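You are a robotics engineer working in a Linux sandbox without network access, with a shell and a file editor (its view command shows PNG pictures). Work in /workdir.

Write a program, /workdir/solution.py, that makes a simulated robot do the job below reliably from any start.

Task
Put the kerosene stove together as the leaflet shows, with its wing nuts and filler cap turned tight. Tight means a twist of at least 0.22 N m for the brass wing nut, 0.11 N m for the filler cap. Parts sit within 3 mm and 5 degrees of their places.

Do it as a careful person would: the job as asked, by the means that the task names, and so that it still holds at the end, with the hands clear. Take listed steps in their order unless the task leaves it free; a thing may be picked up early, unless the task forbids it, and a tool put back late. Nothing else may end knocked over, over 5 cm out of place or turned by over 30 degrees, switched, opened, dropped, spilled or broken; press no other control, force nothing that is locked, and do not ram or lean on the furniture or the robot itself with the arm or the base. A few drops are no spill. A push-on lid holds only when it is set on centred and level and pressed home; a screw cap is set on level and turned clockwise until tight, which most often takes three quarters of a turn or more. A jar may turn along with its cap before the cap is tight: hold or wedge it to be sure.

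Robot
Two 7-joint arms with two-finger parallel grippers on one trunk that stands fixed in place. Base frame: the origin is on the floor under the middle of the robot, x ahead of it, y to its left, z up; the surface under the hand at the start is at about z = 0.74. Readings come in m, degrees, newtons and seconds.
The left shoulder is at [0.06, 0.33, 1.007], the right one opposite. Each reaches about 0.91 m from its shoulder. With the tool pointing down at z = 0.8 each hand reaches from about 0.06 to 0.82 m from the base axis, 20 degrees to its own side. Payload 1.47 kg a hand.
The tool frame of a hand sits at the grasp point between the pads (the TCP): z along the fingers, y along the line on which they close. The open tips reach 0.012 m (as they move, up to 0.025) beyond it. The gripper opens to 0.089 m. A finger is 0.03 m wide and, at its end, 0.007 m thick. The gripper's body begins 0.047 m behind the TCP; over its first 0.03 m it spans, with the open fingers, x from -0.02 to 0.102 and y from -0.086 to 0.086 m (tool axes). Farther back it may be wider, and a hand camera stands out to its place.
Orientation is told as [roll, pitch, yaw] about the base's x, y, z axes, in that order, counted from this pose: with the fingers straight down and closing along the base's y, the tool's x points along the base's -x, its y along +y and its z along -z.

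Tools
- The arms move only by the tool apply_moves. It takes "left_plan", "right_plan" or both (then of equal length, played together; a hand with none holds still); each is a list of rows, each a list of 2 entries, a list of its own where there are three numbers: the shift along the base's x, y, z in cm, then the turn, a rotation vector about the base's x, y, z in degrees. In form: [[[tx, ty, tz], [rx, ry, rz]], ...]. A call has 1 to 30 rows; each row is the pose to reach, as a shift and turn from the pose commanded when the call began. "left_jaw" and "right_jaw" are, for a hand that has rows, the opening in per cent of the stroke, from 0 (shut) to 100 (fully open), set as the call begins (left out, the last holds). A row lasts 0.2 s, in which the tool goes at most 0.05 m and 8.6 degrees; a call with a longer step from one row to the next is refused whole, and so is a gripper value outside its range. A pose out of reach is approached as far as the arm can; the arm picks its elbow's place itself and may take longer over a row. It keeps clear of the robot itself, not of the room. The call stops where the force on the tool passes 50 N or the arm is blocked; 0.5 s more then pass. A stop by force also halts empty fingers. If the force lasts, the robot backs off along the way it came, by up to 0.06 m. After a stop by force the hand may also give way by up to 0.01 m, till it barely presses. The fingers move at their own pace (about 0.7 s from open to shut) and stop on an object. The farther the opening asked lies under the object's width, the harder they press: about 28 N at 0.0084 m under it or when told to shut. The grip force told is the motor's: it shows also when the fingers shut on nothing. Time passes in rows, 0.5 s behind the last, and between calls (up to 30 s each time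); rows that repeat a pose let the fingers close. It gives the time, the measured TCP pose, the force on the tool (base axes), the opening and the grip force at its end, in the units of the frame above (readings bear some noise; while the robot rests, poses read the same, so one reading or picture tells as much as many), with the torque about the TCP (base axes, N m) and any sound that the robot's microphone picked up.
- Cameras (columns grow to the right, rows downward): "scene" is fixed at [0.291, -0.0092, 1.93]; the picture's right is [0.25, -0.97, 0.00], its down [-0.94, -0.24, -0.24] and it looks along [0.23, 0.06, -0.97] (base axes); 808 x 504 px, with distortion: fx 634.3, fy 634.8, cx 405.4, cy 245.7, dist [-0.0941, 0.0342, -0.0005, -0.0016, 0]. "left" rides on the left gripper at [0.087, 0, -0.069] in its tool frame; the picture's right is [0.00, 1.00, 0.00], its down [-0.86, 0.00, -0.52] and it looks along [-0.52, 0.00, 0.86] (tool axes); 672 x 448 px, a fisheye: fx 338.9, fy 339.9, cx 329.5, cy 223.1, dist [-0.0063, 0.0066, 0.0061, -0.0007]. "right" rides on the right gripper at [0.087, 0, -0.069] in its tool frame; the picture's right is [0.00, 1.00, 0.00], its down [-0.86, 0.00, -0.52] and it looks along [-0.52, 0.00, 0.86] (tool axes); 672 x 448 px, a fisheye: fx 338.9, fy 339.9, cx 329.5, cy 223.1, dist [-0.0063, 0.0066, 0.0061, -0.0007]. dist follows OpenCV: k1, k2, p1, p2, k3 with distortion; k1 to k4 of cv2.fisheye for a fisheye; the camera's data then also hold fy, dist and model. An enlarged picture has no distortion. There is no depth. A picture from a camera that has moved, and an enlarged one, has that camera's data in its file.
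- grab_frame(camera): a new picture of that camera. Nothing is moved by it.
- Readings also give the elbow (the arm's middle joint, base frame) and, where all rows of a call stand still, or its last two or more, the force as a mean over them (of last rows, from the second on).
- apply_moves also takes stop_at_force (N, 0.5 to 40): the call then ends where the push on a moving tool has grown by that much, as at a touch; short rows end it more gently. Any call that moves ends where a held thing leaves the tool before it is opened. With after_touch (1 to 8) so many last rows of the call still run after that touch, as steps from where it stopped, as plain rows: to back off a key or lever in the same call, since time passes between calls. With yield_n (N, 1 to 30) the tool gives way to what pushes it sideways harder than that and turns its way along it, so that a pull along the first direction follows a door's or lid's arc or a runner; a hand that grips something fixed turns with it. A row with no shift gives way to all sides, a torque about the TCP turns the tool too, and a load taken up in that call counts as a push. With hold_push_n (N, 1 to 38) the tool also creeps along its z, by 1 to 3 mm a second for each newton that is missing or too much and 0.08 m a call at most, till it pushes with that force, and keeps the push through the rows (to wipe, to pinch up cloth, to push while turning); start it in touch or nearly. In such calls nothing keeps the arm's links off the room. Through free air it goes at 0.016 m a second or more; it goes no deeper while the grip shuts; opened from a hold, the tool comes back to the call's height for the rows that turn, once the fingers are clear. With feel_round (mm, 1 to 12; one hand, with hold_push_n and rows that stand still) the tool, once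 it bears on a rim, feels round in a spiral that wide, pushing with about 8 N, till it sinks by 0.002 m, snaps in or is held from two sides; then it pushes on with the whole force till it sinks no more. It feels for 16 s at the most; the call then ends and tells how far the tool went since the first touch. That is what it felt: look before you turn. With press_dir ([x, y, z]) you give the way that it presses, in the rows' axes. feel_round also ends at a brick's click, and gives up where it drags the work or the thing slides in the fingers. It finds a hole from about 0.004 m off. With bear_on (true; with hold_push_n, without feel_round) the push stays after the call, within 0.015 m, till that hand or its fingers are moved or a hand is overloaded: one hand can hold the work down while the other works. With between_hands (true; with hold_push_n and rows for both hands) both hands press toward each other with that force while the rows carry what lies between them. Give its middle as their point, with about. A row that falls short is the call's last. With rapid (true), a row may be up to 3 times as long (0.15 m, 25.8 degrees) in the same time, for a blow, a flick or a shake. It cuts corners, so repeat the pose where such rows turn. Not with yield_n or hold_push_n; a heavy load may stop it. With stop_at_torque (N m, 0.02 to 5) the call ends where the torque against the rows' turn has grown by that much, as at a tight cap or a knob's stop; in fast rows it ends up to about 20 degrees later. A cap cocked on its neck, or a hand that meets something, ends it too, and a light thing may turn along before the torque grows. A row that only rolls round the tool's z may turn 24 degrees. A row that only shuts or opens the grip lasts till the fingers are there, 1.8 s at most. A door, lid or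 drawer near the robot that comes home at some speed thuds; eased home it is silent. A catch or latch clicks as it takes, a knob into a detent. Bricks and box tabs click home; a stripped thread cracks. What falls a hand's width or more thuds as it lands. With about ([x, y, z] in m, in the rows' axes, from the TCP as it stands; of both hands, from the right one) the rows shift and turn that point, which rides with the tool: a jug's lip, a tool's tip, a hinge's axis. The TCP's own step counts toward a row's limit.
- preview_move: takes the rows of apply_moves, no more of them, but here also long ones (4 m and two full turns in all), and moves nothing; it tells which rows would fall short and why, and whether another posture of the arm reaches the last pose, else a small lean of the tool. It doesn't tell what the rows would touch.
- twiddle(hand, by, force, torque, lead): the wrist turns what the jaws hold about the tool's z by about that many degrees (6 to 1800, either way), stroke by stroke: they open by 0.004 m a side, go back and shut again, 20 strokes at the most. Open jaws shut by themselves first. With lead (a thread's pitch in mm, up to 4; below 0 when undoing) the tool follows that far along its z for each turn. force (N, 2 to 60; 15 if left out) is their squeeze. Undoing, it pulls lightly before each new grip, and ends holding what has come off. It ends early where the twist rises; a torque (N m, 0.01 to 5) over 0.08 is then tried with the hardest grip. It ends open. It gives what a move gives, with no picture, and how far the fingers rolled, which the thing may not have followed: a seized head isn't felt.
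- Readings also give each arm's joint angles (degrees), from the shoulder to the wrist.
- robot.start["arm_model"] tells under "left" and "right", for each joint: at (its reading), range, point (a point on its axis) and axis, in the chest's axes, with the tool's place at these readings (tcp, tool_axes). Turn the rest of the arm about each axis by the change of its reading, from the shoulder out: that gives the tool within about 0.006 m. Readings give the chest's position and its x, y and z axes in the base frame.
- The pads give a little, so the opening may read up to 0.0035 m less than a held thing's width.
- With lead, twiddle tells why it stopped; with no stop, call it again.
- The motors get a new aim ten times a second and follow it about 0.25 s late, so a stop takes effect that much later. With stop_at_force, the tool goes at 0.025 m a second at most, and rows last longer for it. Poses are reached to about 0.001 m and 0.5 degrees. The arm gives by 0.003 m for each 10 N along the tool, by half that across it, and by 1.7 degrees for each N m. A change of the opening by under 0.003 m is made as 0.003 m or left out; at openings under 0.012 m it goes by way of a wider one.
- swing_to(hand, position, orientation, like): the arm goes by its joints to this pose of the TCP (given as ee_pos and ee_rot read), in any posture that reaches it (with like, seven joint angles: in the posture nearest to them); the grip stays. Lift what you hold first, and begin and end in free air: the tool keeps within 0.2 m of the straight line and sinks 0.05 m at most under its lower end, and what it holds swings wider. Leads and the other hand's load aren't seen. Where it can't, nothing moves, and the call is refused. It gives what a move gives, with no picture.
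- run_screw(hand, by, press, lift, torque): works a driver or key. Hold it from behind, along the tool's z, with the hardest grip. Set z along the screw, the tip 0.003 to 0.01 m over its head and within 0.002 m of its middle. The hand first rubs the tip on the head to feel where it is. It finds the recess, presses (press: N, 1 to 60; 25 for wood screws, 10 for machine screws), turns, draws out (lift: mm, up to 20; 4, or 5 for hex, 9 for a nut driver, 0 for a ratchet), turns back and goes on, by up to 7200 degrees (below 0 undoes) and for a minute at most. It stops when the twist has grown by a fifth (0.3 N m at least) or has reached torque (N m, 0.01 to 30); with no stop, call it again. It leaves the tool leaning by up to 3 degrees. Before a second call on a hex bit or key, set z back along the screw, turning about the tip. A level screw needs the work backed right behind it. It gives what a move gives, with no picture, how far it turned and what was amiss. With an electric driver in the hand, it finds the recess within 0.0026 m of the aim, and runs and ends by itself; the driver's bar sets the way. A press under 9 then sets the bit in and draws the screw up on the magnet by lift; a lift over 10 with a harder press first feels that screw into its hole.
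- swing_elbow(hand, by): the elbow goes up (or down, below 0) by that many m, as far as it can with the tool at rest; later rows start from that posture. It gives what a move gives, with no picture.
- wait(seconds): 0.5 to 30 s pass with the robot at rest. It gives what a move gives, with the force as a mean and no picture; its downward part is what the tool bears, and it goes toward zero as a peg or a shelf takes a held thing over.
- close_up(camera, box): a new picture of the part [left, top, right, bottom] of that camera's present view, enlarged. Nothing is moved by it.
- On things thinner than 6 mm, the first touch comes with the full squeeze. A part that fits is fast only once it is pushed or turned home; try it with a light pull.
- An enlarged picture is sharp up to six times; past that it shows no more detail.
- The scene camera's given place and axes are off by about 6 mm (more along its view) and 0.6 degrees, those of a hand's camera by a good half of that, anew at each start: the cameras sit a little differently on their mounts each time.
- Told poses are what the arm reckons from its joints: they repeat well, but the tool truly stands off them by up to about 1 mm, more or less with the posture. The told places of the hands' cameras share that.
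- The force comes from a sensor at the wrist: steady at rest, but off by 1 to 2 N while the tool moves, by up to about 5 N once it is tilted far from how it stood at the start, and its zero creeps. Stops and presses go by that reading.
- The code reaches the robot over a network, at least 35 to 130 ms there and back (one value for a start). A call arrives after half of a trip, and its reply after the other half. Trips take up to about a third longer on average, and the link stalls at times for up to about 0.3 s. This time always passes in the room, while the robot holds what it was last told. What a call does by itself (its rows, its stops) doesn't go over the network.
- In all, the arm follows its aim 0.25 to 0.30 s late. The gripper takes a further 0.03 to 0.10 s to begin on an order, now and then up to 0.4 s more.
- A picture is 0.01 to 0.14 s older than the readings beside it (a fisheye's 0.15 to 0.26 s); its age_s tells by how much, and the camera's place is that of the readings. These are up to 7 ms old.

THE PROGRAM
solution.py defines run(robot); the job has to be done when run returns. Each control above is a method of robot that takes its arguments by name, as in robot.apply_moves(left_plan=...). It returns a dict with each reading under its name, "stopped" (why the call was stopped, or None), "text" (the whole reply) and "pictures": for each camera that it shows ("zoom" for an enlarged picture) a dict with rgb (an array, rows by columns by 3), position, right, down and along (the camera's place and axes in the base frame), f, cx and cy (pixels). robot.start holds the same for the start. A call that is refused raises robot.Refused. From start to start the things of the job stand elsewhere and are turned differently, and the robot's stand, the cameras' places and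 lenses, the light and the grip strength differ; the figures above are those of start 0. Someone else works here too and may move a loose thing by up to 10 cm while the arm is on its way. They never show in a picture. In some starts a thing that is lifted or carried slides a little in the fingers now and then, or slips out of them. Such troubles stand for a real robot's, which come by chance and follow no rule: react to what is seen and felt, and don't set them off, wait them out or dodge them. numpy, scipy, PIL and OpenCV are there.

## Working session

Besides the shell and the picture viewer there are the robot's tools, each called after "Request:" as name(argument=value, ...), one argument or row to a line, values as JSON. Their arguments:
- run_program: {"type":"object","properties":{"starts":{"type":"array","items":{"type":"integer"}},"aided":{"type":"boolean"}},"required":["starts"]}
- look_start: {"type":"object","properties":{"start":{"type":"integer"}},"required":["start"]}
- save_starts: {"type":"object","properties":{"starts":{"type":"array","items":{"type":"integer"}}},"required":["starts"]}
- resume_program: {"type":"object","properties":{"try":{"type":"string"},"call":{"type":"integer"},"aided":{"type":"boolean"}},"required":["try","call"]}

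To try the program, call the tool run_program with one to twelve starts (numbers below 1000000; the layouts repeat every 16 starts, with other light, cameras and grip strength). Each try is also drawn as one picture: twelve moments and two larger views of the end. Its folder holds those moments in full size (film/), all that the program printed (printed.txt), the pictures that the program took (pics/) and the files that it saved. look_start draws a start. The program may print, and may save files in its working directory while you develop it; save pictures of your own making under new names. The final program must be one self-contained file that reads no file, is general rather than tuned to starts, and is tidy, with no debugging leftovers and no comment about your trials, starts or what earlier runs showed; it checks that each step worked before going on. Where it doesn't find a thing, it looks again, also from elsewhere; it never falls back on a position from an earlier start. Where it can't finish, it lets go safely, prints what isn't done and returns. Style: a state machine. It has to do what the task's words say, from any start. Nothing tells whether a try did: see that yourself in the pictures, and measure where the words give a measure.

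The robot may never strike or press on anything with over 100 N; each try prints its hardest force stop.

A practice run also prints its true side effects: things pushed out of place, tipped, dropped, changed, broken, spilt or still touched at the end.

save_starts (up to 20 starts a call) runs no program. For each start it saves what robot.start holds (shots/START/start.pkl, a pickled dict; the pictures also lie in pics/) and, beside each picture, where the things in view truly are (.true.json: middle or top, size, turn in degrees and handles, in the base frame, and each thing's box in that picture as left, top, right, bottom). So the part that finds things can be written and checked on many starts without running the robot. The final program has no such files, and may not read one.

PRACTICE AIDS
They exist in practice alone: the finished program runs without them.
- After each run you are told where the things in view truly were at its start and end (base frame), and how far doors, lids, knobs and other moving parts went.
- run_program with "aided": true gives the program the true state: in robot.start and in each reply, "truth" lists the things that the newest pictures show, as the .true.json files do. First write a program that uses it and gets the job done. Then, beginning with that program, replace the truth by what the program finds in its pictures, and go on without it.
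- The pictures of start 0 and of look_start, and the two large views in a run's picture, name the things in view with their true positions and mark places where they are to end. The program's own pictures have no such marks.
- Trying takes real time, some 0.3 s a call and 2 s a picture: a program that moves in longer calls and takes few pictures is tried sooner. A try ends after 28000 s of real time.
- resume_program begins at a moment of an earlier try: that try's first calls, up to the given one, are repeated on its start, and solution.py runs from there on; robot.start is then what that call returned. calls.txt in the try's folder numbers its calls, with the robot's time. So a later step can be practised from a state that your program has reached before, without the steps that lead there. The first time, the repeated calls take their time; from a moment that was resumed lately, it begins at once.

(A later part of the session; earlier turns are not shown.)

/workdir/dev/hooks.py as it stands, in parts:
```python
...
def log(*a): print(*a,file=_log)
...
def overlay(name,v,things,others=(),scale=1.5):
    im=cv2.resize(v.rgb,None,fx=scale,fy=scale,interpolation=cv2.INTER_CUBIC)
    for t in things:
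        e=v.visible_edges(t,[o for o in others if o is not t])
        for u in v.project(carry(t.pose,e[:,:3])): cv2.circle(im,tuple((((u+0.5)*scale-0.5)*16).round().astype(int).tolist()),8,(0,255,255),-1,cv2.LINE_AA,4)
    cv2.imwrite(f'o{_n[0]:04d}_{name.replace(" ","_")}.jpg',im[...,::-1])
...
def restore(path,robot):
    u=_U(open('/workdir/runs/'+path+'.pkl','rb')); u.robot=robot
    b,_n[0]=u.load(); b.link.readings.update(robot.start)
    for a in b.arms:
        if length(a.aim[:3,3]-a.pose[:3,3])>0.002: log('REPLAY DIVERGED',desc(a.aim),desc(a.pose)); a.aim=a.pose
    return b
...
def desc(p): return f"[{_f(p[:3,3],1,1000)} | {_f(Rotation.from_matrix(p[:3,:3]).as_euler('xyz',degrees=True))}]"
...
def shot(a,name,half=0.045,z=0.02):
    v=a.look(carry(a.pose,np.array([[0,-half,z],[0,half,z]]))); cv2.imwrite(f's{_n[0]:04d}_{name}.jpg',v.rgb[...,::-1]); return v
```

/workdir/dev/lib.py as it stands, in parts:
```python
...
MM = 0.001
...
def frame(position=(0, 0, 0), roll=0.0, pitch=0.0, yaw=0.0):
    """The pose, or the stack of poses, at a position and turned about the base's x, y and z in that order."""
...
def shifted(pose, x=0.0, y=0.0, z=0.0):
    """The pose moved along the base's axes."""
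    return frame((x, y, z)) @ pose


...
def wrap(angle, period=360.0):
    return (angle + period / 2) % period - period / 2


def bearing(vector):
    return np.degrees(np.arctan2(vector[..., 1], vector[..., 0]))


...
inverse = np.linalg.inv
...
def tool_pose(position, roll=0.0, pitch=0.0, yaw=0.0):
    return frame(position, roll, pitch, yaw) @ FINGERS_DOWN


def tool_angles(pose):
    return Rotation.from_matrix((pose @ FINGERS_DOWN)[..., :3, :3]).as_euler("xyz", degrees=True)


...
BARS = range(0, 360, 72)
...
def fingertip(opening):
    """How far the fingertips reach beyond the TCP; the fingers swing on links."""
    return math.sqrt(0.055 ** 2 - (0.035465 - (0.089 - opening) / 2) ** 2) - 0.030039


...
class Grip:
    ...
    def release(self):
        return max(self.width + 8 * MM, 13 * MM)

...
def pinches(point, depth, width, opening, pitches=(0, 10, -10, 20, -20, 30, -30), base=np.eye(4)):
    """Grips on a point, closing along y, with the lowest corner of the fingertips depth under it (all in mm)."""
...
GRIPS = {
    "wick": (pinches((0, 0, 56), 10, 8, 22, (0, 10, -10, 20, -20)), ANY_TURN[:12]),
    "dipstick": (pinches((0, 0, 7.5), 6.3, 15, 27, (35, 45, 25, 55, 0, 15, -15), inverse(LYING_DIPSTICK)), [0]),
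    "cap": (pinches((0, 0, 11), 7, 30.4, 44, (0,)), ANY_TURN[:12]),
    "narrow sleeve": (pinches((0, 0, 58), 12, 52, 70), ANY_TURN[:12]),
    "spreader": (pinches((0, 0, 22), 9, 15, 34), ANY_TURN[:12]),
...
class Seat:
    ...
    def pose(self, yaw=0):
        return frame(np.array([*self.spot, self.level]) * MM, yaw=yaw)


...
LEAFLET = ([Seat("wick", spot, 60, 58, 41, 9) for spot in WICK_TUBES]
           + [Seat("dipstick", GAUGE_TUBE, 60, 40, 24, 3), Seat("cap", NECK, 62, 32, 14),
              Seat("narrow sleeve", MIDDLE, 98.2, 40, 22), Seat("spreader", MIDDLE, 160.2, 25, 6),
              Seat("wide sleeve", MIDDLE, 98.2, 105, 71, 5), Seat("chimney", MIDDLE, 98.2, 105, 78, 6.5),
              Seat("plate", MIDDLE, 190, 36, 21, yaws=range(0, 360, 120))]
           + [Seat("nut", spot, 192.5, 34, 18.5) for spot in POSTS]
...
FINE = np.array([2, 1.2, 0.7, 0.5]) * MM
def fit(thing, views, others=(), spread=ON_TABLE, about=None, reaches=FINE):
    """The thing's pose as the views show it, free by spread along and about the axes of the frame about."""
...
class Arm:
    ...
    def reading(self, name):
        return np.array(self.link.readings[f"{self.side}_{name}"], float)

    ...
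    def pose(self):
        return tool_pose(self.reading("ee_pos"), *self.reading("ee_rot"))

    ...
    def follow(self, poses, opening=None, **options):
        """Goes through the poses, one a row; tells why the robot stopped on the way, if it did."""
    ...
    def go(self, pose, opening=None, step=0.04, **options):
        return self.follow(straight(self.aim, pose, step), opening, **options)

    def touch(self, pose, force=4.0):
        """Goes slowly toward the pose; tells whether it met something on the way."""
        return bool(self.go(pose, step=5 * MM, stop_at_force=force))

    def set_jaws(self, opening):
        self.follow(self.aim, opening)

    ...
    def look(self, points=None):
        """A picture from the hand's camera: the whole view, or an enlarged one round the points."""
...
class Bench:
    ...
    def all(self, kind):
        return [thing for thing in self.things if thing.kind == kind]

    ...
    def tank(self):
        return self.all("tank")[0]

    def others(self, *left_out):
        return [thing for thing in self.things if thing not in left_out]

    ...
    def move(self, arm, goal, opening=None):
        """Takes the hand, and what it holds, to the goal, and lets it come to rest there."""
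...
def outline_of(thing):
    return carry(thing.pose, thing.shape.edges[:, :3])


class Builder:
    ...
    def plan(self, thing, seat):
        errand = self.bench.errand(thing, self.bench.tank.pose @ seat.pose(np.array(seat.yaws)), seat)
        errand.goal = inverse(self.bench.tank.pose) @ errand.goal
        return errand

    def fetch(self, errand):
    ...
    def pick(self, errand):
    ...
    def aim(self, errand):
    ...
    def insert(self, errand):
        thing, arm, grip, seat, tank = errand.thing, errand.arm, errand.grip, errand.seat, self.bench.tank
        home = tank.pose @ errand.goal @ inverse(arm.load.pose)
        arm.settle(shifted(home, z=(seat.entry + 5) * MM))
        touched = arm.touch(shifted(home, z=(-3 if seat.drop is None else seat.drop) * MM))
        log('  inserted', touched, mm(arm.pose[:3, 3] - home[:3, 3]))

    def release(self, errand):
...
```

```bash
cd /workdir && cat src/d_arm.py
```

```text
# -------------------------------------------------------------------------------------------------- arms

STROKE = 0.089
CAMERA = frame((0.087, 0, -0.069), pitch=-31.17) @ frame(yaw=90)


def straight(start, end, step=0.04, turn=8.0):
    """Poses along the straight way from one pose to another."""
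    shift, rotation = step_between(start, end)
    count = max(1, math.ceil(length(shift) / step), math.ceil(length(rotation) / turn))
    poses = np.array([twist(np.r_[0, 0, 0, rotation * (index + 1) / count]) @ start for index in range(count)])
    poses[:, :3, 3] = start[:3, 3] + shift * np.arange(1, count + 1)[:, None] / count
    return poses


class Link:
    """The robot and its newest readings."""

    def __init__(self, robot):
        self.robot, self.readings = robot, dict(robot.start)

    def call(self, control, **arguments):
        try:
            reply = getattr(self.robot, control)(**arguments)
        except self.robot.Refused as refusal:
            raise Trouble(f"{control} was refused: {refusal}") from None
        self.readings.update(reply)
        return reply


class Arm:
    """One arm with its gripper and camera."""

    UPPER, FOREARM, HAND = (0.293, 0.0525), (0.3425, 0.0775), (0.247, 0.076)

    def __init__(self, link, side):
        self.link, self.side = link, side
        self.outward = 1 if side == "left" else -1
        self.shoulder = np.array([0.06, 0.33 * self.outward, 1.007])
        self.aim = self.pose
        self.mount = np.eye(4)
        self.white = None
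        self.lens = View(link.readings["pictures"][side], None, self.mount, None)
        self.load = None

    def reading(self, name):
        return np.array(self.link.readings[f"{self.side}_{name}"], float)

    @property
    def pose(self):
        return tool_pose(self.reading("ee_pos"), *self.reading("ee_rot"))

    @property
    def opening(self):
        return float(self.reading("width"))

    def joints(self, poses):
        """The joint angles that give the poses with the elbow straight up, and how much room they leave."""
        across, along = poses[..., :3, 0], poses[..., :3, 2]
        hub = poses[..., :3, 3] - self.HAND[0] * along - self.shoulder
        upper, lower = math.hypot(*self.UPPER), math.hypot(*self.FOREARM)
        kinks = math.atan2(*self.UPPER[::-1]), math.atan2(*self.FOREARM[::-1])
        forearm = unit(hub * (1, 1, 0))
        for _ in range(10):
            offset = unit(forearm - dot(forearm, along)[..., None] * along)
            wrist = hub - self.HAND[1] * offset
            reach, heading = length(wrist), np.arctan2(wrist[..., 1], wrist[..., 0])
            elbow = np.arccos(np.clip((upper ** 2 + lower ** 2 - reach ** 2) / (2 * upper * lower), -1, 1)) - sum(kinks)
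            lift = (np.arctan2(length(wrist[..., :2]), wrist[..., 2]) - kinks[0]
                    - np.arccos(np.clip((upper ** 2 + reach ** 2 - lower ** 2) / (2 * upper * reach), -1, 1)))
            slope = lift + np.pi - elbow
            forearm = np.stack([np.sin(slope) * np.cos(heading), np.sin(slope) * np.sin(heading), np.cos(slope)], -1)
        normal = np.stack([-np.sin(heading), np.cos(heading), 0 * heading], -1)
        hinge = unit(np.cross(forearm, along))
        roll = np.arctan2(dot(np.cross(normal, hinge), forearm), dot(normal, hinge))
        bend = np.arccos(np.clip(dot(forearm, along), -1, 1))
        spin = np.arctan2(dot(np.cross(offset, across), along), dot(offset, across))
        angles = np.degrees(np.stack([heading, lift, 0 * lift, np.pi - elbow, roll, bend, spin], -1))
        room = np.min([(upper + lower - 0.006 - reach) * 400, (length(wrist[..., :2]) - 0.12) * 400,
                       174 - angles[..., 3], angles[..., 5] - 12, 110 - np.abs(angles[..., 4]),
                       152 - np.abs(angles[..., 6]), 110 - np.abs(angles[..., 0])], 0)
        return angles * np.where(np.arange(7) % 2, 1, -self.outward), room

    def room(self, poses):
        """Roughly how many degrees the tightest joint has to spare at each pose; below zero it is out of reach."""
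        return self.joints(poses)[1]

    def swept(self, waypoints, step=0.04, turn=8.0):
        """Poses along the way through the waypoints, going round the shoulder and never past the wrist's stop."""
        offset, angles = waypoints[:, :3, 3] - self.shoulder, tool_angles(waypoints)
        spin = wrap(angles[:, 2] - bearing(offset) - 180)
        knots = np.column_stack([bearing(offset), length(offset[:, :2]), offset[:, 2], angles[:, :2], spin])
        shares = np.linspace(0, len(knots) - 1, 60 * len(knots) - 59)
        for _ in range(2):
            heading, radius, height, roll, pitch, spin = (np.interp(shares, range(len(knots)), k) for k in knots.T)
            offset = np.column_stack([radius * np.cos(np.radians(heading)), radius * np.sin(np.radians(heading)), height])
            poses = tool_pose(self.shoulder + offset, roll, pitch, spin + heading + 180)
            shifts, turns = step_between(poses[:-1], poses[1:])
            rows = np.r_[0, np.cumsum(np.maximum(length(shifts) / step, length(turns) / turn) + 1e-9)]
            shares = np.interp(np.linspace(0, rows[-1], math.ceil(rows[-1]) + 1), rows, shares)
        return poses[1:]

    def follow(self, poses, opening=None, **options):
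        """Goes through the poses, one a row; tells why the robot stopped on the way, if it did."""
        poses = np.reshape(poses, (-1, 4, 4))
        if opening is not None:
            options[f"{self.side}_jaw"] = float(np.clip(100 * opening / STROKE, 0, 100))
        while len(poses):
            shifts, turns = step_between(self.aim, poses[:30])
            count = max(1, int(np.argmax(np.r_[length(turns), 180] > 168)))
            rows = [[(100 * shift).tolist(), turn.tolist()] for shift, turn in zip(shifts[:count], turns[:count])]
            stopped = self.link.call("apply_moves", **{f"{self.side}_plan": rows}, **options)["stopped"]
            self.aim, poses = poses[count - 1], poses[count:]
            if stopped or not self.is_at(self.aim):
                self.aim = self.pose
                return stopped or "it fell short"
        return None

    def is_at(self, pose):
        shift, turn = step_between(self.pose, pose)
        return length(shift) < 8 * MM and length(turn) < 5

    @property
    def twisted(self):
        """Whether the shoulder has wound itself up, so that its first joint may soon reach a stop."""
        return abs(self.reading("joint angles")[0] - self.joints(self.pose)[0][0]) > 80

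    def go(self, pose, opening=None, step=0.04, **options):
        return self.follow(straight(self.aim, pose, step), opening, **options)

    def touch(self, pose, force=4.0):
        """Goes slowly toward the pose; tells whether it met something on the way."""
        return bool(self.go(pose, step=5 * MM, stop_at_force=force))

    def set_jaws(self, opening):
        self.follow(self.aim, opening)

    def settle(self, pose, tolerance=0.35 * MM):
        """Goes to a nearby pose and works off the play of the joints."""
        self.go(pose, step=0.015)
        for _ in range(5):
            shift, turn = step_between(self.pose, pose)
            if length(shift[:2]) < tolerance:
                return
            self.follow(shifted(pose, *0.55 * shift[:2]))
            self.aim = pose

    def swing(self, pose):
        """Goes by the joints to a pose in free air, into the posture with the elbow up."""
        reply = self.link.call("swing_to", hand=self.side, position=pose[:3, 3].tolist(),
                               orientation=tool_angles(pose).tolist(), like=self.joints(pose)[0].tolist())
        self.aim = self.pose if reply["stopped"] else pose
        if reply["stopped"]:
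            raise Trouble(f"the {self.side} arm was stopped in a swing ({reply['stopped']})")

    @property
    def rest_pose(self):
        return self.round_shoulder(22, 0.31, 1.16)

    def round_shoulder(self, heading, radius, height, pitch=0.0):
        """A pose with the camera on the far side; the heading counts toward the arm's own side."""
        heading *= self.outward
        return tool_pose((*(self.shoulder[:2] + polar(radius, heading)), height), 0, pitch, heading + 180)

    def hand(self, pose=None, opening=None):
        shape = hand_shape(self.opening if opening is None else opening)
        return Thing("hand", shape, self.pose if pose is None else pose)

    def look(self, points=None):
        """A picture from the hand's camera: the whole view, or an enlarged one round the points."""
        if points is None:
            picture = self.link.call("grab_frame", camera=self.side)["pictures"][self.side]
            return View(picture, self.hand(), self.mount, self.white)
        pixels, size = self.lens.pixels(carry(inverse(self.pose @ CAMERA @ self.mount), points)), self.lens.size
        low, high = np.clip(pixels.min(0) - 8, 0, size), np.clip(pixels.max(0) + 8, 0, size)
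        half = np.clip((high - low).max() / 2, 45, size.min() / 2)
        middle = np.clip((low + high) / 2, half, size - half)
        box = [int(value) for value in (*(middle - half), *(middle + half))]
        picture = self.link.call("close_up", camera=self.side, box=box)["pictures"]["zoom"]
        return View(picture, self.hand(), self.mount, self.white)
```

```bash
cd /workdir && cat src/e_bench.py
```

```text
# ------------------------------------------------------------------------------------ the table and paths

ROOMY = 0.03
LIFT = 0.095
HEADROOM = TABLE + 0.265


class Bench:
    """What stands where, and the ways round it."""

    def __init__(self, arms):
        self.arms = arms
        self.things = []
        self.holders = {}
        self.outline = None

    def all(self, kind):
        return [thing for thing in self.things if thing.kind == kind]

    @property
    def tank(self):
        return self.all("tank")[0]

    def others(self, *left_out):
        return [thing for thing in self.things if thing not in left_out]

    def contents(self, holder):
        return [part for part in self.holders if self.holders[part] is holder]

    def put(self, thing, pose):
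        """Notes a thing's pose; what sits in or on it goes along."""
        for part in self.contents(thing):
            part.pose = pose @ inverse(thing.pose) @ part.pose
        thing.pose = pose

    def take_outline(self):
        """The parts' common outline lies on the table, and neither the leaflet nor a wall stands within it."""
        points = np.vstack([carry(thing.pose, thing.shape.skin) for thing in self.things])
        self.outline = cv2.convexHull(points[:, :2].astype(np.float32))[:, 0]

    def depth_in_outline(self, point):
        return cv2.pointPolygonTest(self.outline, (float(point[0]), float(point[1])), True)

    def room_clearance(self, points):
        """The distance of the points from where the leaflet and the unseen parts of the room may begin."""
        corners = self.outline[np.argsort(self.outline[:, 1])]
        chord = np.interp(corners[:, 1], corners[[0, -1], 1], corners[[0, -1], 0])
        back = corners[corners[:, 0] >= chord - 1e-6]
        beyond = np.interp(points[..., 1], back[:, 1], back[:, 0]) + 0.09 - points[..., 0]
        right, left = min(corners[0, 1] - 0.22, -0.6), max(corners[-1, 1] + 0.22, 0.6)
        return np.min([np.maximum(beyond, points[..., 2] - HEADROOM), points[..., 1] - right, left - points[..., 1]], 0)

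    def clearance(self, poses, opening, obstacles, load=None):
        """How near the hand, and a load given by its pose in the tool, comes to anything at each pose."""
        skin = hand_shape(opening).skin
        if load is not None:
            skin = np.vstack([skin, carry(load.pose, load.shape.skin[::max(1, len(load.shape.skin) // 600)])])
        points = carry(poses, skin)
        nearest = np.minimum(self.room_clearance(points), ROOMY)
        for thing in obstacles:
            nearest = np.minimum(nearest, thing.distance(points, ROOMY))
        return nearest.min(-1)

    def obstacles(self, arm):
        held = arm.load.thing if arm.load else None
        return self.others(held) + [other.hand() for other in self.arms if other is not arm]

    def route(self, arm, goal, opening):
        """The rows of a free way to the goal, or None."""
        obstacles, load = self.obstacles(arm), arm.load and arm.load.thing.at(arm.load.pose)
        ends = np.array([arm.aim, goal])
        slack = self.clearance(ends, opening, obstacles, load)
        tightest = min(0, arm.room(ends).min() - 1)
        ways = [ends]
        for height, farthest in itertools.product(np.arange(ends[:, 2, 3].max(), 1.24, 0.035), (1, 0.62, 0.5)):
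            offsets = ends[:, :2, 3] - arm.shoulder[:2]
            raised = ends.copy()
            raised[:, :2, 3] = arm.shoulder[:2] + unit(offsets) * np.clip(length(offsets), 0.3, farthest)[:, None]
            raised[:, 2, 3] = height
            ways.append(np.array([ends[0], *raised, ends[1]]))
        for way in ways:
            poses = arm.swept(way, 0.015, 6)
            if arm.room(poses).min() < tightest:
                continue
            allowed = [gap + 0.2 * (length(shifts[:, :2]) + 2 * MM * length(turns))
                       for gap, (shifts, turns) in zip(slack, (step_between(poses, end) for end in ends))]
            needed = np.minimum(np.min(allowed, 0), ROOMY) - 3 * MM
            if all((self.clearance(poses[part::4], opening, obstacles, load) >= needed[part::4]).all()
                   for part in range(min(4, len(poses)))):
                return arm.swept(way)
        return None

    def move(self, arm, goal, opening=None):
        """Takes the hand, and what it holds, to the goal, and lets it come to rest there."""
        rows = self.route(arm, goal, max(arm.opening, opening or 0))
        if rows is None:
            raise Trouble(f"the {arm.side} hand has no free way")
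        stopped = arm.follow([*rows, goal], opening)
        if stopped:
            raise Trouble(f"the {arm.side} hand was stopped on its way ({stopped})")

    def park(self, arm):
        if not arm.is_at(arm.rest_pose):
            self.move(arm, arm.rest_pose)
        if arm.twisted:
            arm.swing(arm.rest_pose)

    def travel(self, arm, goal, opening=None):
        """Moves one hand, with the other one out of the way."""
        for other in self.arms:
            if other is not arm or (arm.twisted and not arm.load):
                self.park(other)
        self.move(arm, goal, opening)

    def viewpoints(self, arm, point, distances):
        """Free poses from which the hand's camera faces the point, with the camera's lean from upright for each."""
        grid = np.array(list(itertools.product(range(0, 360, 20), (-15, 0, 15, 30, 45), (-25, 0, 25), distances)))
        poses = tool_pose((0, 0, 0), grid[:, 2], grid[:, 1], grid[:, 0])
        cameras = poses @ CAMERA
        poses[:, :3, 3] = point - grid[:, 3:] * cameras[:, :3, 2] - cameras[:, :3, 3]
        poses = poses[(arm.room(poses) > 8) & (poses[:, 2, 3] > TABLE + 0.14)]
        if len(poses):
            poses = poses[self.clearance(poses, arm.opening, self.obstacles(arm)) >= ROOMY]
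        return poses, np.degrees(np.arccos(-(poses @ CAMERA)[:, 2, 2]))

    def effort(self, arm, poses, opening, lift, obstacles):
        """What speaks against each pose of the hand and the way straight up from it: infinite where it can't be."""
        room = np.minimum(arm.room(poses), arm.room(shifted(poses, z=lift)))
        efforts = np.where(room > 0, np.maximum(0, 25 - room) / 10, np.inf)
        gaps = np.where(room > 0, ROOMY, 0)
        for height in (0, 0.025, 0.05, 0.08, 0.11, 0.14, 0.18):
            free = gaps > MM
            if free.any():
                gaps[free] = np.minimum(gaps[free], self.clearance(shifted(poses[free], z=height), opening, obstacles))
        return efforts + np.where(gaps > MM, np.maximum(0, 8 * MM - gaps) / (4 * MM), np.inf)

    def errand(self, thing, goals=(), seat=None, arms=None, left_out=()):
        """The easiest way to pick a thing up and put it at one of the goals, or None."""
        grips, turns = GRIPS[thing.kind]
        obstacles = self.others(thing, *self.contents(thing), *left_out)
        hover, drop = (seat.hover * MM, (seat.drop or 0) * MM) if seat else (LIFT, 0)
        best = None
        for grip, arm in itertools.product(grips, arms or self.arms):
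            if best and best.effort <= grip.cost:
                continue
            holds = frame(yaw=np.array(turns)) @ grip.pose
            efforts = grip.cost + self.effort(arm, thing.pose @ holds, grip.opening, LIFT, obstacles)
            known = {}
            for index in np.argsort(efforts):
                if efforts[index] >= (best.effort if best else np.inf):
                    break
                there = [0.0]
                if len(goals):
                    poses = shifted(goals @ holds[index], z=drop)
                    keys = [tuple(np.round(pose, 4).flat) for pose in poses]
                    if any(key not in known for key in keys):
                        known.update(zip(keys, self.effort(arm, poses, grip.release, hover - drop, obstacles)))
                    there = [known[key] for key in keys]
                if efforts[index] + min(there) < (best.effort if best else np.inf):
                    goal = goals[np.argmin(there)] if len(goals) else None
                    best = Errand(thing, arm, grip.turned(turns[index]), goal, seat, efforts[index] + min(there))
        return best


@dataclass
class Errand:
    """A part's way to its seat or, without one, to another place on the table."""
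    thing: Thing
    arm: Arm
    grip: Grip
    goal: np.ndarray
    seat: Seat
    effort: float
```

```bash
cd /workdir && cat src/f_task.py; cat dev/hooks.py; cat dev/e16.py; cat dev/last.sh dev/build.sh
```

```text
# ----------------------------------------------------------------------------------------------- the job

WORKSPACE = ((0.16, -0.62), (0.92, 0.74))
SURVEY = ((20, 0.42, 20), (15, 0.62, 35), (-25, 0.62, 35), (-45, 0.44, 20), (-10, 0.40, 15))
PARTS = {"tank": 1, "plate": 1, "pan ring": 1, "chimney": 1, "wide sleeve": 1, "narrow sleeve": 1, "spreader": 1,
         "rack": 1, "cap": 1, "dipstick": 1, "nut": 3}


@dataclass
class Load:
    thing: Thing
    pose: np.ndarray
    grip: Grip


def around(point, half):
    return point[:2] - half, point[:2] + half


def outline_of(thing):
    return carry(thing.pose, thing.shape.edges[:, :3])


class Builder:
    def __init__(self, robot):
        self.link = Link(robot)
        self.arms = [Arm(self.link, side) for side in ("left", "right")]
        self.bench = Bench(self.arms)

    def scan(self, arm):
        views = []
        for heading, radius, pitch in SURVEY:
            goal = arm.round_shoulder(heading, radius, 1.10, pitch)
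            if arm.follow([*arm.swept(np.array([arm.aim, goal])), goal], STROKE):
                raise Trouble("a hand was stopped while looking round")
            views.append(arm.look())
        arm.white = table_colour(views)
        for view in views:
            view.white = arm.white
        return views

    def survey(self):
        for arm in self.arms[::-1]:
            arm.go(shifted(arm.aim, z=max(0.0, 1.12 - arm.aim[2, 3])))
        for arm in sorted(self.arms, key=lambda arm: -arm.outward * arm.aim[1, 3]):
            arm.swing(arm.rest_pose)
        views = []
        for arm in self.arms[::-1]:
            own = self.scan(arm)
            (_, tank), = search("tank", own, [], WORKSPACE)
            self.bench.things = [tank]
            self.bench.outline = np.float32([(0.1, -0.3), (0.7, -0.3), (0.7, 0.4), (0.1, 0.4)])
            self.calibrate(arm, tank, own)
            views += own
            self.bench.park(arm)
        for kind, count in list(PARTS.items())[1:]:
            found = search(kind, views, self.bench.things, WORKSPACE, count)
            self.bench.things += [thing for _, thing in found]
        self.bench.take_outline()

    def calibrate(self, arm, tank, views):
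        middle = tank.position + (0, 0, 0.1)
        poses, leans = self.bench.viewpoints(arm, middle, (0.26, 0.32))
        poses = poses[(leans < 52) & (poses[:, 2, 3] > HEADROOM)]
        turns = Rotation.from_matrix(poses[:, :3, :3])
        spins = arm.joints(poses)[0][:, 6]
        chosen = [int(np.argmin(spins))]
        for _ in range(3):
            chosen.append(int(np.argmax(np.min([(turns * turns[index].inv()).magnitude() for index in chosen], 0))))
        close = []
        for index in sorted(chosen, key=lambda index: spins[index]):
            self.bench.travel(arm, poses[index])
            close.append(arm.look(carry(tank.pose, tank.shape.edges[:, :3])))
        tank.pose, arm.mount, match = fit_mount(tank, close + clearest(views, middle, []), [], arm.mount)
        for view in views + close:
            view.pose = view.told @ arm.mount

    def plan(self, thing, seat):
        errand = self.bench.errand(thing, self.bench.tank.pose @ seat.pose(np.array(seat.yaws)), seat)
        errand.goal = inverse(self.bench.tank.pose) @ errand.goal
        return errand

    def fetch(self, errand):
        thing, arm, grip = errand.thing, errand.arm, errand.grip
        self.bench.travel(arm, shifted(thing.pose @ grip.pose, z=LIFT), grip.opening)
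        view = arm.look(outline_of(thing))
        pose, match = fit_on_table(thing, [view], self.bench.others(thing), np.r_[4 * MM, 3 * MM, FINE])
        log('  found', thing.kind, desc(pose), 'moved', mm(pose[:3, 3] - thing.position), match)
        self.bench.put(thing, pose)
        overlay('fetch ' + thing.kind, view, [thing], self.bench.things)

    def pick(self, errand):
        thing, arm, grip = errand.thing, errand.arm, errand.grip
        goal = thing.pose @ grip.pose
        arm.settle(shifted(goal, z=LIFT), 0.5 * MM)
        if thing.kind == "plate":
            arm.touch(shifted(goal, z=-5 * MM))
            arm.go(shifted(arm.aim, z=fingertip(grip.width) - fingertip(arm.opening) + 0.3 * MM))
        elif arm.touch(goal):
            raise Trouble(f"the hand met something on its way down to the {thing.kind}")
        arm.set_jaws(0)
        held = inverse(arm.pose) @ thing.pose
        held[1, 3] = inverse(grip.pose)[1, 3]
        arm.load = Load(thing, held, grip)
        if arm.go(shifted(arm.aim, z=LIFT), step=0.02):
            raise Trouble("lift")

    def aim(self, errand):
        thing, arm, grip, seat, tank = errand.thing, errand.arm, errand.grip, errand.seat, self.bench.tank
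        self.bench.travel(arm, shifted(tank.pose @ errand.goal @ inverse(arm.load.pose), z=seat.hover * MM))
        thing.pose = arm.pose @ arm.load.pose
        views = [arm.look(), arm.look(outline_of(thing))]
        pad = arm.pose @ frame((0, 0, 0.018))
        pose, match = fit(thing, views, self.bench.others(thing), (1.5 * MM, 0.5 * MM, 1.5 * MM, 2, 3, 1), pad)
        log('  in hand', desc(inverse(pad) @ pose @ inverse(thing.pose) @ pad), match)
        thing.pose, arm.load.pose = pose, inverse(arm.pose) @ pose
        pose, match = fit(tank, views, self.bench.others(tank), (3 * MM, 3 * MM, 0.3 * MM, 0.05, 0.05, 2))
        log('  tank', desc(pose), match)
        self.bench.put(tank, pose)
        overlay('aim ' + thing.kind, views[0], [thing, tank], self.bench.things)
        overlay('aimz ' + thing.kind, views[1], [thing, tank], self.bench.things)

    def insert(self, errand):
        thing, arm, grip, seat, tank = errand.thing, errand.arm, errand.grip, errand.seat, self.bench.tank
        home = tank.pose @ errand.goal @ inverse(arm.load.pose)
        arm.settle(shifted(home, z=(seat.entry + 5) * MM))
        touched = arm.touch(shifted(home, z=(-3 if seat.drop is None else seat.drop) * MM))
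        log('  inserted', touched, mm(arm.pose[:3, 3] - home[:3, 3]))

    def release(self, errand):
        thing, arm, grip, seat, tank = errand.thing, errand.arm, errand.grip, errand.seat, self.bench.tank
        arm.set_jaws(grip.release)
        arm.load = None
        thing.pose = tank.pose @ errand.goal
        self.bench.holders[thing] = tank
        arm.go(shifted(arm.aim, z=0.05), step=0.02)
        views = [arm.look(outline_of(thing))]
        pose, match = fit(thing, views, self.bench.others(thing), (2 * MM, 2 * MM, 3 * MM, 2, 2, 5))
        log('  seated', desc(inverse(thing.pose) @ pose), match)
        overlay('seated ' + thing.kind, views[0], [thing.at(pose), tank], self.bench.others(thing))


# ---- development hooks
import pickle as _pk, time as _time, sys as _sys, os as _os
np.set_printoptions(precision=4,suppress=True,linewidth=170)
_log=open('log.txt','w',buffering=1); _n=[0]; _t0=_time.time()
def log(*a): print(*a,file=_log)
def mm(p): return (np.asarray(p)*1000).round(1)
_call=Link.call
def _f(v,d=1,k=1): return ','.join(f'{x*k:.{d}f}' for x in v)
def _logged(self,control,**k):
    r=_call(self,control,**k); _n[0]+=1
    if control in('grab_frame','close_up'): return r
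    side='left' if 'left_plan' in k or k.get('hand')=='left' else 'right' if 'right_plan' in k or k.get('hand')=='right' else getattr(self,'side','left'); self.side=side
    g=lambda n:r.get(f'{side}_{n}')
    opts=' '.join(f"{a.split('_')[-1]}={b:.3g}" if isinstance(b,float) else f'{a}={b}' for a,b in k.items() if 'plan' not in a and a not in('like','position','orientation','hand'))
    st=(r['stopped'] or ''); st=st.split('): ')[-1][:40] if st else ''
    log(f"#{_n[0]} t{r['time']:.0f} {side[0]}{len(k.get(side+'_plan',[]))} {opts} P{_f(g('ee_pos'),1,1000)} R{_f(g('ee_rot'))} F{_f(g('ft_force'))} T{_f(g('wrist_torque'),2)} w{g('width')*1000:.1f}/{g('grip_force'):.0f} {st}",*[v for a,v in r.items() if 'sound' in a],'| q',_f(g('joint angles'),0))
    return r
Link.call=_logged
def overlay(name,v,things,others=(),scale=1.5):
    im=cv2.resize(v.rgb,None,fx=scale,fy=scale,interpolation=cv2.INTER_CUBIC)
    for t in things:
        e=v.visible_edges(t,[o for o in others if o is not t])
        for u in v.project(carry(t.pose,e[:,:3])): cv2.circle(im,tuple((((u+0.5)*scale-0.5)*16).round().astype(int).tolist()),8,(0,255,255),-1,cv2.LINE_AA,4)
    cv2.imwrite(f'o{_n[0]:04d}_{name.replace(" ","_")}.jpg',im[...,::-1])
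class _P(_pk.Pickler):
    def persistent_id(s,o):
        if isinstance(o,type) and globals().get(o.__name__) is o and o.__module__==Link.__module__: return ('c',o.__name__)
        if isinstance(o,Shape):
            for k,v in SHAPES.items():
                if v is o: return ('s',k)
        if isinstance(o,Seat): return ('l',[i for i,x in enumerate(LEAFLET) if x is o][0])
        if o is s.robot: return ('r',0)
class _U(_pk.Unpickler):
    def persistent_load(s,p): return globals()[p[1]] if p[0]=='c' else SHAPES[p[1]] if p[0]=='s' else LEAFLET[p[1]] if p[0]=='l' else s.robot
def save(b,name):
    with open(f'{name}.pkl','wb') as f:
        p=_P(f); p.robot=b.link.robot; p.dump((b,_n[0]))
    log('SAVED',name,'at',_n[0],'real',round(_time.time()-_t0))
def restore(path,robot):
    u=_U(open('/workdir/runs/'+path+'.pkl','rb')); u.robot=robot
    b,_n[0]=u.load(); b.link.readings.update(robot.start)
    for a in b.arms:
        if length(a.aim[:3,3]-a.pose[:3,3])>0.002: log('REPLAY DIVERGED',desc(a.aim),desc(a.pose)); a.aim=a.pose
    return b
def truth(b,*names):
    for t in b.link.call('grab_frame',camera='scene').get('truth',[]):
        if any(n in t['name'] for n in names): log('   TRUE',t['name'],t['centre'],t['yaw'],t['tilt'],t['foot_top_z'])
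def desc(p): return f"[{_f(p[:3,3],1,1000)} | {_f(Rotation.from_matrix(p[:3,:3]).as_euler('xyz',degrees=True))}]"
Match.__repr__=lambda m:f'M({m.share:.2f},{m.count})'
def shot(a,name,half=0.045,z=0.02):
    v=a.look(carry(a.pose,np.array([[0,-half,z],[0,half,z]]))); cv2.imwrite(f's{_n[0]:04d}_{name}.jpg',v.rgb[...,::-1]); return v
def run(robot):
    b=restore('024_start0/nut',robot); a=b.arms[0]; B=b.bench; nut=B.all('nut')[-1]; tank=B.tank
    home=tank.pose@LEAFLET[14].pose()
    nut.pose=shifted(nut.pose,z=6.5*MM)
    v=a.look(outline_of(nut)); nut.pose,m=fit(nut,[v],B.others(nut),(0.5*MM,0.5*MM,3*MM,1,1,10)); log('nut',desc(inverse(home)@nut.pose),m)
    heading=bearing(home[:3,3]-a.shoulder); mid=heading+180
    y0=mid+wrap(bearing(nut.pose[:3,0])-mid-90,180)+90
    at=lambda yaw,z: tool_pose(home[:3,3]+(0,0,z*MM+fingertip(0.008)),0,0,yaw)
    B.move(a,at(y0,35),0.02); a.go(at(y0,19)); a.set_jaws(0.008)
    z=6.5
    for k in range(20):
        a.touch(at(y0,6),3); z=(a.pose[2,3]-at(0,9)[2,3])/MM; log('stroke',k,'height',round(z,1))
        if k==0: shot(a,'slot',0.03)
        rows=[at(y0-t,z+10.5) for t in np.linspace(0,190,17)]
        if a.follow(rows+rows[-1:],stop_at_torque=0.15): break
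        a.follow([at(y0-190,z+12.5)]*3+[at(y0-t,z+12.5) for t in np.linspace(190,0,10)[1:]],0.04); a.set_jaws(0.008)
    for k in range(14):
        a.follow([a.aim@frame(yaw=3)]*3)
        if abs(a.reading('wrist_torque')[2])>0.55: break
    shot(a,'tight',0.03)
    a.follow([a.aim@frame(yaw=-8)]*2); a.touch(shifted(a.aim,z=-0.005),3); log('height',(a.pose[2,3]-at(0,9)[2,3])/MM)
    a.set_jaws(0.02); a.go(shifted(a.aim,z=0.05))
    save(b,'tight')
    seat=LEAFLET[16]; th=B.all('pan ring')[0]
    e=b.plan(th,seat); log('PLAN',seat.kind,e.arm.side,e.effort,tool_angles(e.thing.pose@e.grip.pose),tool_angles(b.bench.tank.pose@e.goal@e.grip.pose))
    b.fetch(e); b.pick(e); b.aim(e); b.insert(e); shot(e.arm,'in'); b.release(e)
#!/bin/bash
# last.sh [grep pattern] : log of the newest run, without joints
d=${D:-$(ls -d /workdir/runs/* | tail -1)}; echo $d; grep -E "${1:-.}" $d/log.txt | sed -E 's/ *\| q .*//; s/ +/ /g' | cut -c1-${2:-200}
#!/bin/bash
# build.sh extra.py : library + experiment
cd /workdir
cat src/[a-y]_*.py > dev/lib.py
cat dev/lib.py "$@" > solution.py
```

View /workdir/start0/pics/000_scene.png

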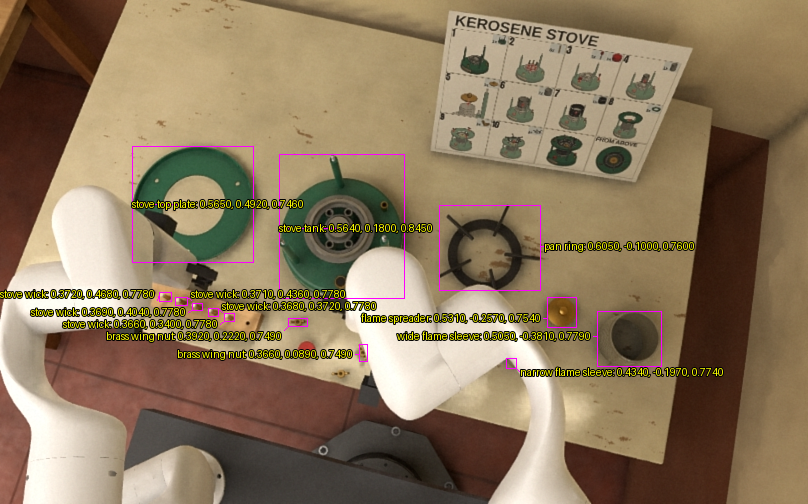

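```bash
cd /workdir && cat dev/mock.py dev/pv.py dev/e14.py dev/e15.py dev/e7.py dev/e8.py; ls runs; ls v | tail -30
```

```text
# offline planning bench: layouts from the truth files, ideal arms
import sys, pickle, json, time
sys.path.insert(0,'/workdir/dev')
from lib import *
import lib
np.set_printoptions(precision=3,suppress=True,linewidth=170)
NAMES={'stove tank':'tank','narrow flame sleeve':'narrow sleeve','flame spreader':'spreader','wide flame sleeve':'wide sleeve','stove chimney':'chimney','stove top plate':'plate','pan ring':'pan ring','brass wing nut':'nut'}
class Fake:
    class Refused(Exception): pass
    def __init__(s,start): s.start=start
def layout(s):
    d=pickle.load(open(f'/workdir/shots/{s}/start.pkl','rb'))
    b=Builder(Fake(d)); T={}
    for c in ('scene','left','right'):
        for t in json.load(open(f'/workdir/shots/{s}/pics/000_{c}.true.json'))['things']: T[(t['name'],tuple(t['centre']))]=t
    ws=[t for k,t in T.items() if k[0]=='stove wick']; w=ws[0]
    for k,t in T.items():
        if k[0] in NAMES:
            kind=NAMES[k[0]]; p=frame((*t['centre'][:2],TABLE),yaw=t['yaw'])
            if kind=='pan ring': p=p@frame((-0.0096,0,0))
            b.bench.things.append(Thing(kind,SHAPES[kind],p))
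    rack=Thing('rack',SHAPES['rack'],frame((*w['centre'][:2],TABLE),yaw=w['yaw'])@frame((0.09,0,0))); b.bench.things.append(rack)
    for h in RACK_HOLES[:6]:
        t=Thing('wick',SHAPES['wick'],rack.pose@frame((h[0]*MM,0,8*MM))); b.bench.things.append(t); b.bench.holders[t]=rack
    for a in b.arms:
        a.aim=a.rest_pose; put(b,a,a.aim)
    b.bench.take_outline()
    return b
def put(b,a,pose,w=None):
    a.aim=pose; b.link.readings[a.side+'_ee_pos']=pose[:3,3]; b.link.readings[a.side+'_ee_rot']=tool_angles(pose)
    if w is not None: b.link.readings[a.side+'_width']=w
if __name__=='__main__':
    b=layout(int(sys.argv[1]))
    for seat in LEAFLET:
        loose=[t for t in b.bench.all(seat.kind) if b.bench.holders.get(t) is not b.bench.tank]
        if not loose: continue
        t0=time.time(); th=loose[0]; e=b.bench.errand(th,b.bench.tank.pose@seat.pose(np.array(seat.yaws)),seat)
        if e is None: print(seat.kind,'NONE'); th.pose=b.bench.tank.pose@seat.pose(); b.bench.holders[th]=b.bench.tank; continue
        t1=time.time(); a=e.arm
        for o in b.arms:
            if o is not a: put(b,o,o.rest_pose)
        h=shifted(th.pose@e.grip.pose,z=LIFT); r1=b.bench.route(a,h,e.grip.opening); put(b,a,h,e.grip.width)
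        a.load=Load(th,inverse(e.grip.pose),e.grip); h2=shifted(e.goal@e.grip.pose,z=seat.hover*MM); r2=b.bench.route(a,h2,e.grip.width); a.load=None
        put(b,a,h2,e.grip.release); th.pose=e.goal; b.bench.holders[th]=b.bench.tank
        print(seat.kind,a.side,round(e.effort,2),tool_angles(h).round(),tool_angles(h2).round(),r1 is not None and len(r1),r2 is not None and len(r2),'t',round(t1-t0,1),round(time.time()-t1,1))
# offline views from a run's pics folder
import sys, json, glob
sys.path.insert(0,'/workdir/dev')
from lib import *
from PIL import Image
np.set_printoptions(precision=2,suppress=True,linewidth=170)
def desc(p): return f"[{(p[:3,3]*1000).round(1)} | {Rotation.from_matrix(p[:3,:3]).as_euler('xyz',degrees=True).round(2)}]"
def load(path,mount=np.eye(4),opening=0.03):
    j=json.load(open(path+'.json')); j=j.get('camera',j) if isinstance(j.get('camera'),dict) else j
    j['rgb']=np.array(Image.open(path+'.png').convert('RGB')); 
    if 'f' not in j: j['f']=j['fx']
    return View(j,None,mount,None)
def draw(v,things,others=(),scale=2):
    im=cv2.resize(v.rgb,None,fx=scale,fy=scale,interpolation=cv2.INTER_CUBIC)
    for t in things:
        e=v.visible_edges(t,[o for o in others if o is not t])
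        for u in v.project(carry(t.pose,e[:,:3])): cv2.circle(im,tuple((((u+0.5)*scale-0.5)*16).round().astype(int).tolist()),14,(0,255,255),-1,cv2.LINE_AA,4)
    return im
def run(robot):
    b=restore('022_start0/above',robot); a=b.arms[0]; th=b.bench.all('plate')[0]
    for name,az,roll,pitch,up,close in (('gentle',0,0,0,1.4,0.0555),('hard',0,0,0,1.4,0),('az10',10,0,0,1.4,0),('roll+',0,4,0,1.4,0),('roll-',0,-4,0,1.4,0),('pitch',0,0,15,1.4,0)):
        log('==',name)
        g=pinches((0,-90,1),1,58,64,(pitch,))[0]
        goal=th.pose@frame(yaw=az)@g.pose@frame((0,0,0.021))@frame(roll=roll)@frame((0,0,-0.021))
        a.go(shifted(goal,z=0.02),0.064); a.touch(shifted(goal,z=-5*MM))
        a.go(shifted(a.aim,z=up*MM)); z0=a.aim.copy(); a.set_jaws(close); shot(a,name+'_closed')
        for h in (3,10,30):
            if a.follow([shifted(z0,z=h*MM)]*3): break
        shot(a,name+'_up')
        a.touch(shifted(z0,z=0.5*MM),6); a.set_jaws(0.066); a.go(shifted(a.aim,z=0.09))
        v=a.look(outline_of(th)); th.pose,m=fit_on_table(th,[v],[],np.r_[8*MM,4*MM,3*MM,FINE]); log('  plate',desc(th.pose),m)
def run(robot):
    b=restore('022_start0/above',robot); a=b.arms[0]
    for i in (12,14):
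        seat=LEAFLET[i]; th=b.bench.all(seat.kind)[-1]
        e=b.plan(th,seat); log('PLAN',seat.kind,e.arm.side,e.effort,tool_angles(e.thing.pose@e.grip.pose),tool_angles(b.bench.tank.pose@e.goal@e.grip.pose))
        b.fetch(e); b.pick(e); b.aim(e); b.insert(e); shot(e.arm,'in'); b.release(e)
        save(b,seat.kind.split()[0])
def run(robot):
    x=X(robot); h='left'
    x.show=lambda *a:0
    def shots(h,name,T,size,views):
        for k,(yaw,tilt,dist) in enumerate(views):
            R=tool(yaw,31.2-tilt); p=np.array(T)-dist*(R@np.array([-0.5175,0,0.8557]))-R@CAMP
            if x.swing(h,[p[0],p[1],max(p[2],1.03)],R) is None: continue
            x.move(h,p,R,hold=2); x.zoom(h,T,size,f'{name}{k}')
            x.move(h,[p[0],p[1],max(p[2],1.03)])
    x.swing('right',[0.3,-0.55,1.1],tool(-150))
    shots(h,'plate',[0.565,0.492,0.746],0.13,[(-180,5,0.33),(-100,40,0.33),(-30,55,0.35)])
    shots(h,'nut',[0.319,0.118,0.749],0.025,[(-70,5,0.2),(-270,68,0.2)])
    x.swing(h,[0.3,0.45,1.1],tool(-90))
    h='right'
    x.swing(h,[0.5,-0.2,1.1],tool(-90))
    T=np.array([0.564,0.18,0.84])
    shots(h,'tank',T,0.08,[(-320,45,0.36),(-280,45,0.36),(-240,60,0.36)])
    shots(h,'ring',[0.605,-0.1,0.76],0.11,[(-180,2,0.3),(-270,45,0.3),(-265,72,0.4),(-20,55,0.35)])
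    shots(h,'spreader',[0.531,-0.257,0.754],0.035,[(-150,5,0.25),(-225,60,0.2),(-225,76,0.22)])
    shots(h,'narrow',[0.434,-0.197,0.774],0.045,[(-200,5,0.25),(-200,50,0.25)])
    shots(h,'wide',[0.505,-0.381,0.779],0.07,[(-200,5,0.25),(-200,50,0.25)])
    shots(h,'chim',[0.384,-0.048,0.782],0.085,[(-200,5,0.3),(-270,50,0.3)])
def run(robot):
    x=X(robot); h='left'
    x.swing('right',[0.25,-0.55,1.1],tool(130))
    x.swing(h,[0.5,0.4,1.0],tool(180))
    tgt=np.array([0.5,0.4,1.0]); rng=np.random.default_rng(0)
    def err(): return ((x.pose(h)[0]-tgt)*1000).round(1), np.round(R2rpy(tool(180).T@x.pose(h)[1]@R0),1) if 0 else np.round(Rot.from_matrix(x.pose(h)[1]@tool(180).T).as_rotvec(degrees=True),2)
    print('after swing',err())
    for k in range(4):
        for j in range(4):
            x.move(h,tgt,tool(180),tag='#'); print('  corr',err(),x.last['time'])
        for j in range(3):
            tgt=tgt+[0,0,-0.005]; x.rel(h,[0,0,-0.005],tag='#'); print('  down',err())
        tgt=tgt+[0,0,-0.02]; x.rel(h,[0,0,-0.02],tag='#',stop_at_force=4); print('  down20',err(),x.last['time'])
        x.last=robot.wait(seconds=1); print('  wait',err())
        d=rng.uniform(-0.05,0.05,3)+[0,0,0.035]; tgt=tgt+d; x.rel(h,d,n=3,tag='#'); print('big',err())
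    # plate rim pinch
    c=np.array([0.565,0.492]); az=np.radians(-90)
    g=c+0.119*np.array([np.cos(az),np.sin(az)])
    x.move(h,[*g,0.86],tool(180),jaw=25,hold=3)
    x.move(h,[*g,0.775],tool(180),hold=1)
    x.rel(h,[0,0,-0.015],n=5,stop_at_force=4)
    x.rel(h,[0,0,0.001],hold=1)
    x.rel(h,jaw=0,hold=3)
    for k in range(6):
        x.rel(h,[0,0,0.01],hold=2)
    x.truth('plate')
    x.grab(h)
002_start0
003_start0
004_start0
005_start0
006_start0
007_start0
008_start0
009_start0
010_start0
011_start0
012_start0
013_start0
014_start16
014_start17
014_start18
014_start19
014_start20
014_start21
014_start22
014_start23
014_start24
014_start25
014_start26
014_start27
015_start0
016_start0
017_start0
018_start0
019_start0
020_start0
021_start0
022_start0
023_start0
024_start0
025_start0
a.png
lay0.png
lay1.png
lay2.png
lay3.png
```

```bash
cd /workdir && cat > dev/e17.py <<'E'
def run(robot):
    b=restore('022_start0/above',robot); a=b.arms[0]; B=b.bench; tank=B.tank
    for i in (12,14):
        seat=LEAFLET[i]; th=b.bench.all(seat.kind)[-1]
        e=b.plan(th,seat); log('PLAN',seat.kind,e.arm.side,e.effort,tool_angles(e.thing.pose@e.grip.pose),tool_angles(b.bench.tank.pose@e.goal@e.grip.pose))
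        b.fetch(e); b.pick(e); b.aim(e); b.insert(e); b.release(e)
    nut=th; a=e.arm
    home=tank.pose@LEAFLET[14].pose()
    nut.pose=shifted(nut.pose,z=6.5*MM)
    v=a.look(outline_of(nut)); nut.pose,m=fit(nut,[v],B.others(nut),(0.5*MM,0.5*MM,3*MM,1,1,10),reaches=np.r_[4*MM,3*MM,FINE]); log('nut',desc(inverse(home)@nut.pose),m)
    overlay('nut',v,[nut,tank],B.things)
    heading=bearing(home[:3,3]-a.shoulder); mid=heading+180
    y0=mid+wrap(bearing(nut.pose[:3,0])-mid-90,180)+90
    at=lambda yaw,z: tool_pose(home[:3,3]+(0,0,z*MM+fingertip(0.008)),0,0,yaw)
    B.move(a,at(y0,45),0.02); a.touch(at(y0,22)); a.set_jaws(0.008)
    z=6.5
    for k in range(20):
        a.touch(at(y0,6),3); z=(a.pose[2,3]-at(0,9)[2,3])/MM; log('stroke',k,'height',round(z,1))
        if k==0: shot(a,'slot',0.03)
        rows=[at(y0-t,z+10.5) for t in np.linspace(0,190,17)]
        if a.follow(rows+rows[-1:],stop_at_torque=0.15): break
        a.follow([at(y0-190,z+12.5)]*3+[at(y0-t,z+12.5) for t in np.linspace(190,0,10)[1:]],0.04); a.set_jaws(0.008)
    for k in range(14):
        a.follow([a.aim@frame(yaw=3)]*3)
        if abs(a.reading('wrist_torque')[2])>0.55: break
    shot(a,'tight',0.03)
    a.follow([a.aim@frame(yaw=-8)]*2); a.touch(shifted(a.aim,z=-0.005),3); log('height',(a.pose[2,3]-at(0,9)[2,3])/MM)
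    a.set_jaws(0.02); a.go(shifted(a.aim,z=0.05))
    GRIPS['pan ring']=(pinches((49,0,20),9,6,22),BARS)
    seat=LEAFLET[16]; th=B.all('pan ring')[0]
    e=b.plan(th,seat); log('PLAN',seat.kind,e.arm.side,e.effort,tool_angles(e.thing.pose@e.grip.pose),tool_angles(b.bench.tank.pose@e.goal@e.grip.pose))
    b.fetch(e); b.pick(e); b.aim(e); b.insert(e); shot(e.arm,'in'); b.release(e)
E
dev/build.sh dev/hooks.py dev/e17.py
```

```text
(no output)
```

Request:
resume_program(
  try="022_start0",
  call=46,
)

```text
start 0: the program ran to its end; ended at 326 s after 150 calls; force stops 0; side effects: none; picture: runs/026_start0/film.png
truly, at the start (base frame, m): stove tank middle [0.564, 0.18, 0.845], turned -74.0 degrees; stove wick middle [0.374, 0.5, 0.778], turned -93.0 degrees; stove wick middle [0.372, 0.468, 0.778], turned -93.0 degrees; stove wick middle [0.371, 0.436, 0.778], turned -93.0 degrees; stove wick middle [0.369, 0.404, 0.778], turned -93.0 degrees; stove wick middle [0.368, 0.372, 0.778], turned -93.0 degrees; stove wick middle [0.366, 0.34, 0.778], turned -93.0 degrees; fuel dipstick middle [0.347, 0.596, 0.746], turned -128.0 degrees; narrow flame sleeve middle [0.434, -0.197, 0.774], turned -118.0 degrees; flame spreader middle [0.531, -0.257, 0.754], turned 176.0 degrees; wide flame sleeve middle [0.505, -0.381, 0.779], turned 106.0 degrees; stove chimney middle [0.384, -0.048, 0.782], turned -88.0 degrees; stove top plate middle [0.565, 0.492, 0.746], turned 102.0 degrees; pan ring middle [0.605, -0.1, 0.76], turned -84.0 degrees; brass wing nut middle [0.392, 0.222, 0.749], turned -74.0 degrees; brass wing nut middle [0.366, 0.089, 0.749], turned -141.0 degrees
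truly, at the end (base frame, m): stove tank middle [0.565, 0.18, 0.845], turned -74.0 degrees; stove wick middle [0.374, 0.5, 0.778], turned -93.0 degrees; stove wick middle [0.372, 0.468, 0.778], turned -93.0 degrees; stove wick middle [0.371, 0.436, 0.778], turned -93.0 degrees; stove wick middle [0.369, 0.404, 0.778], turned -93.0 degrees; stove wick middle [0.368, 0.372, 0.778], turned -93.0 degrees; stove wick middle [0.366, 0.34, 0.778], turned -93.0 degrees; fuel dipstick middle [0.347, 0.596, 0.746], turned -128.0 degrees; narrow flame sleeve middle [0.434, -0.197, 0.774], turned -118.0 degrees; flame spreader middle [0.531, -0.257, 0.754], turned 176.0 degrees; wide flame sleeve middle [0.505, -0.381, 0.779], turned 106.0 degrees; stove chimney middle [0.384, -0.048, 0.782], turned -88.0 degrees; stove top plate middle [0.564, 0.18, 0.936], turned 46.0 degrees; pan ring middle [0.562, 0.173, 0.951], turned -24.0 degrees; brass wing nut middle [0.392, 0.222, 0.749], turned -74.0 degrees; brass wing nut middle [0.496, 0.247, 0.942], turned -74.0 degrees
```

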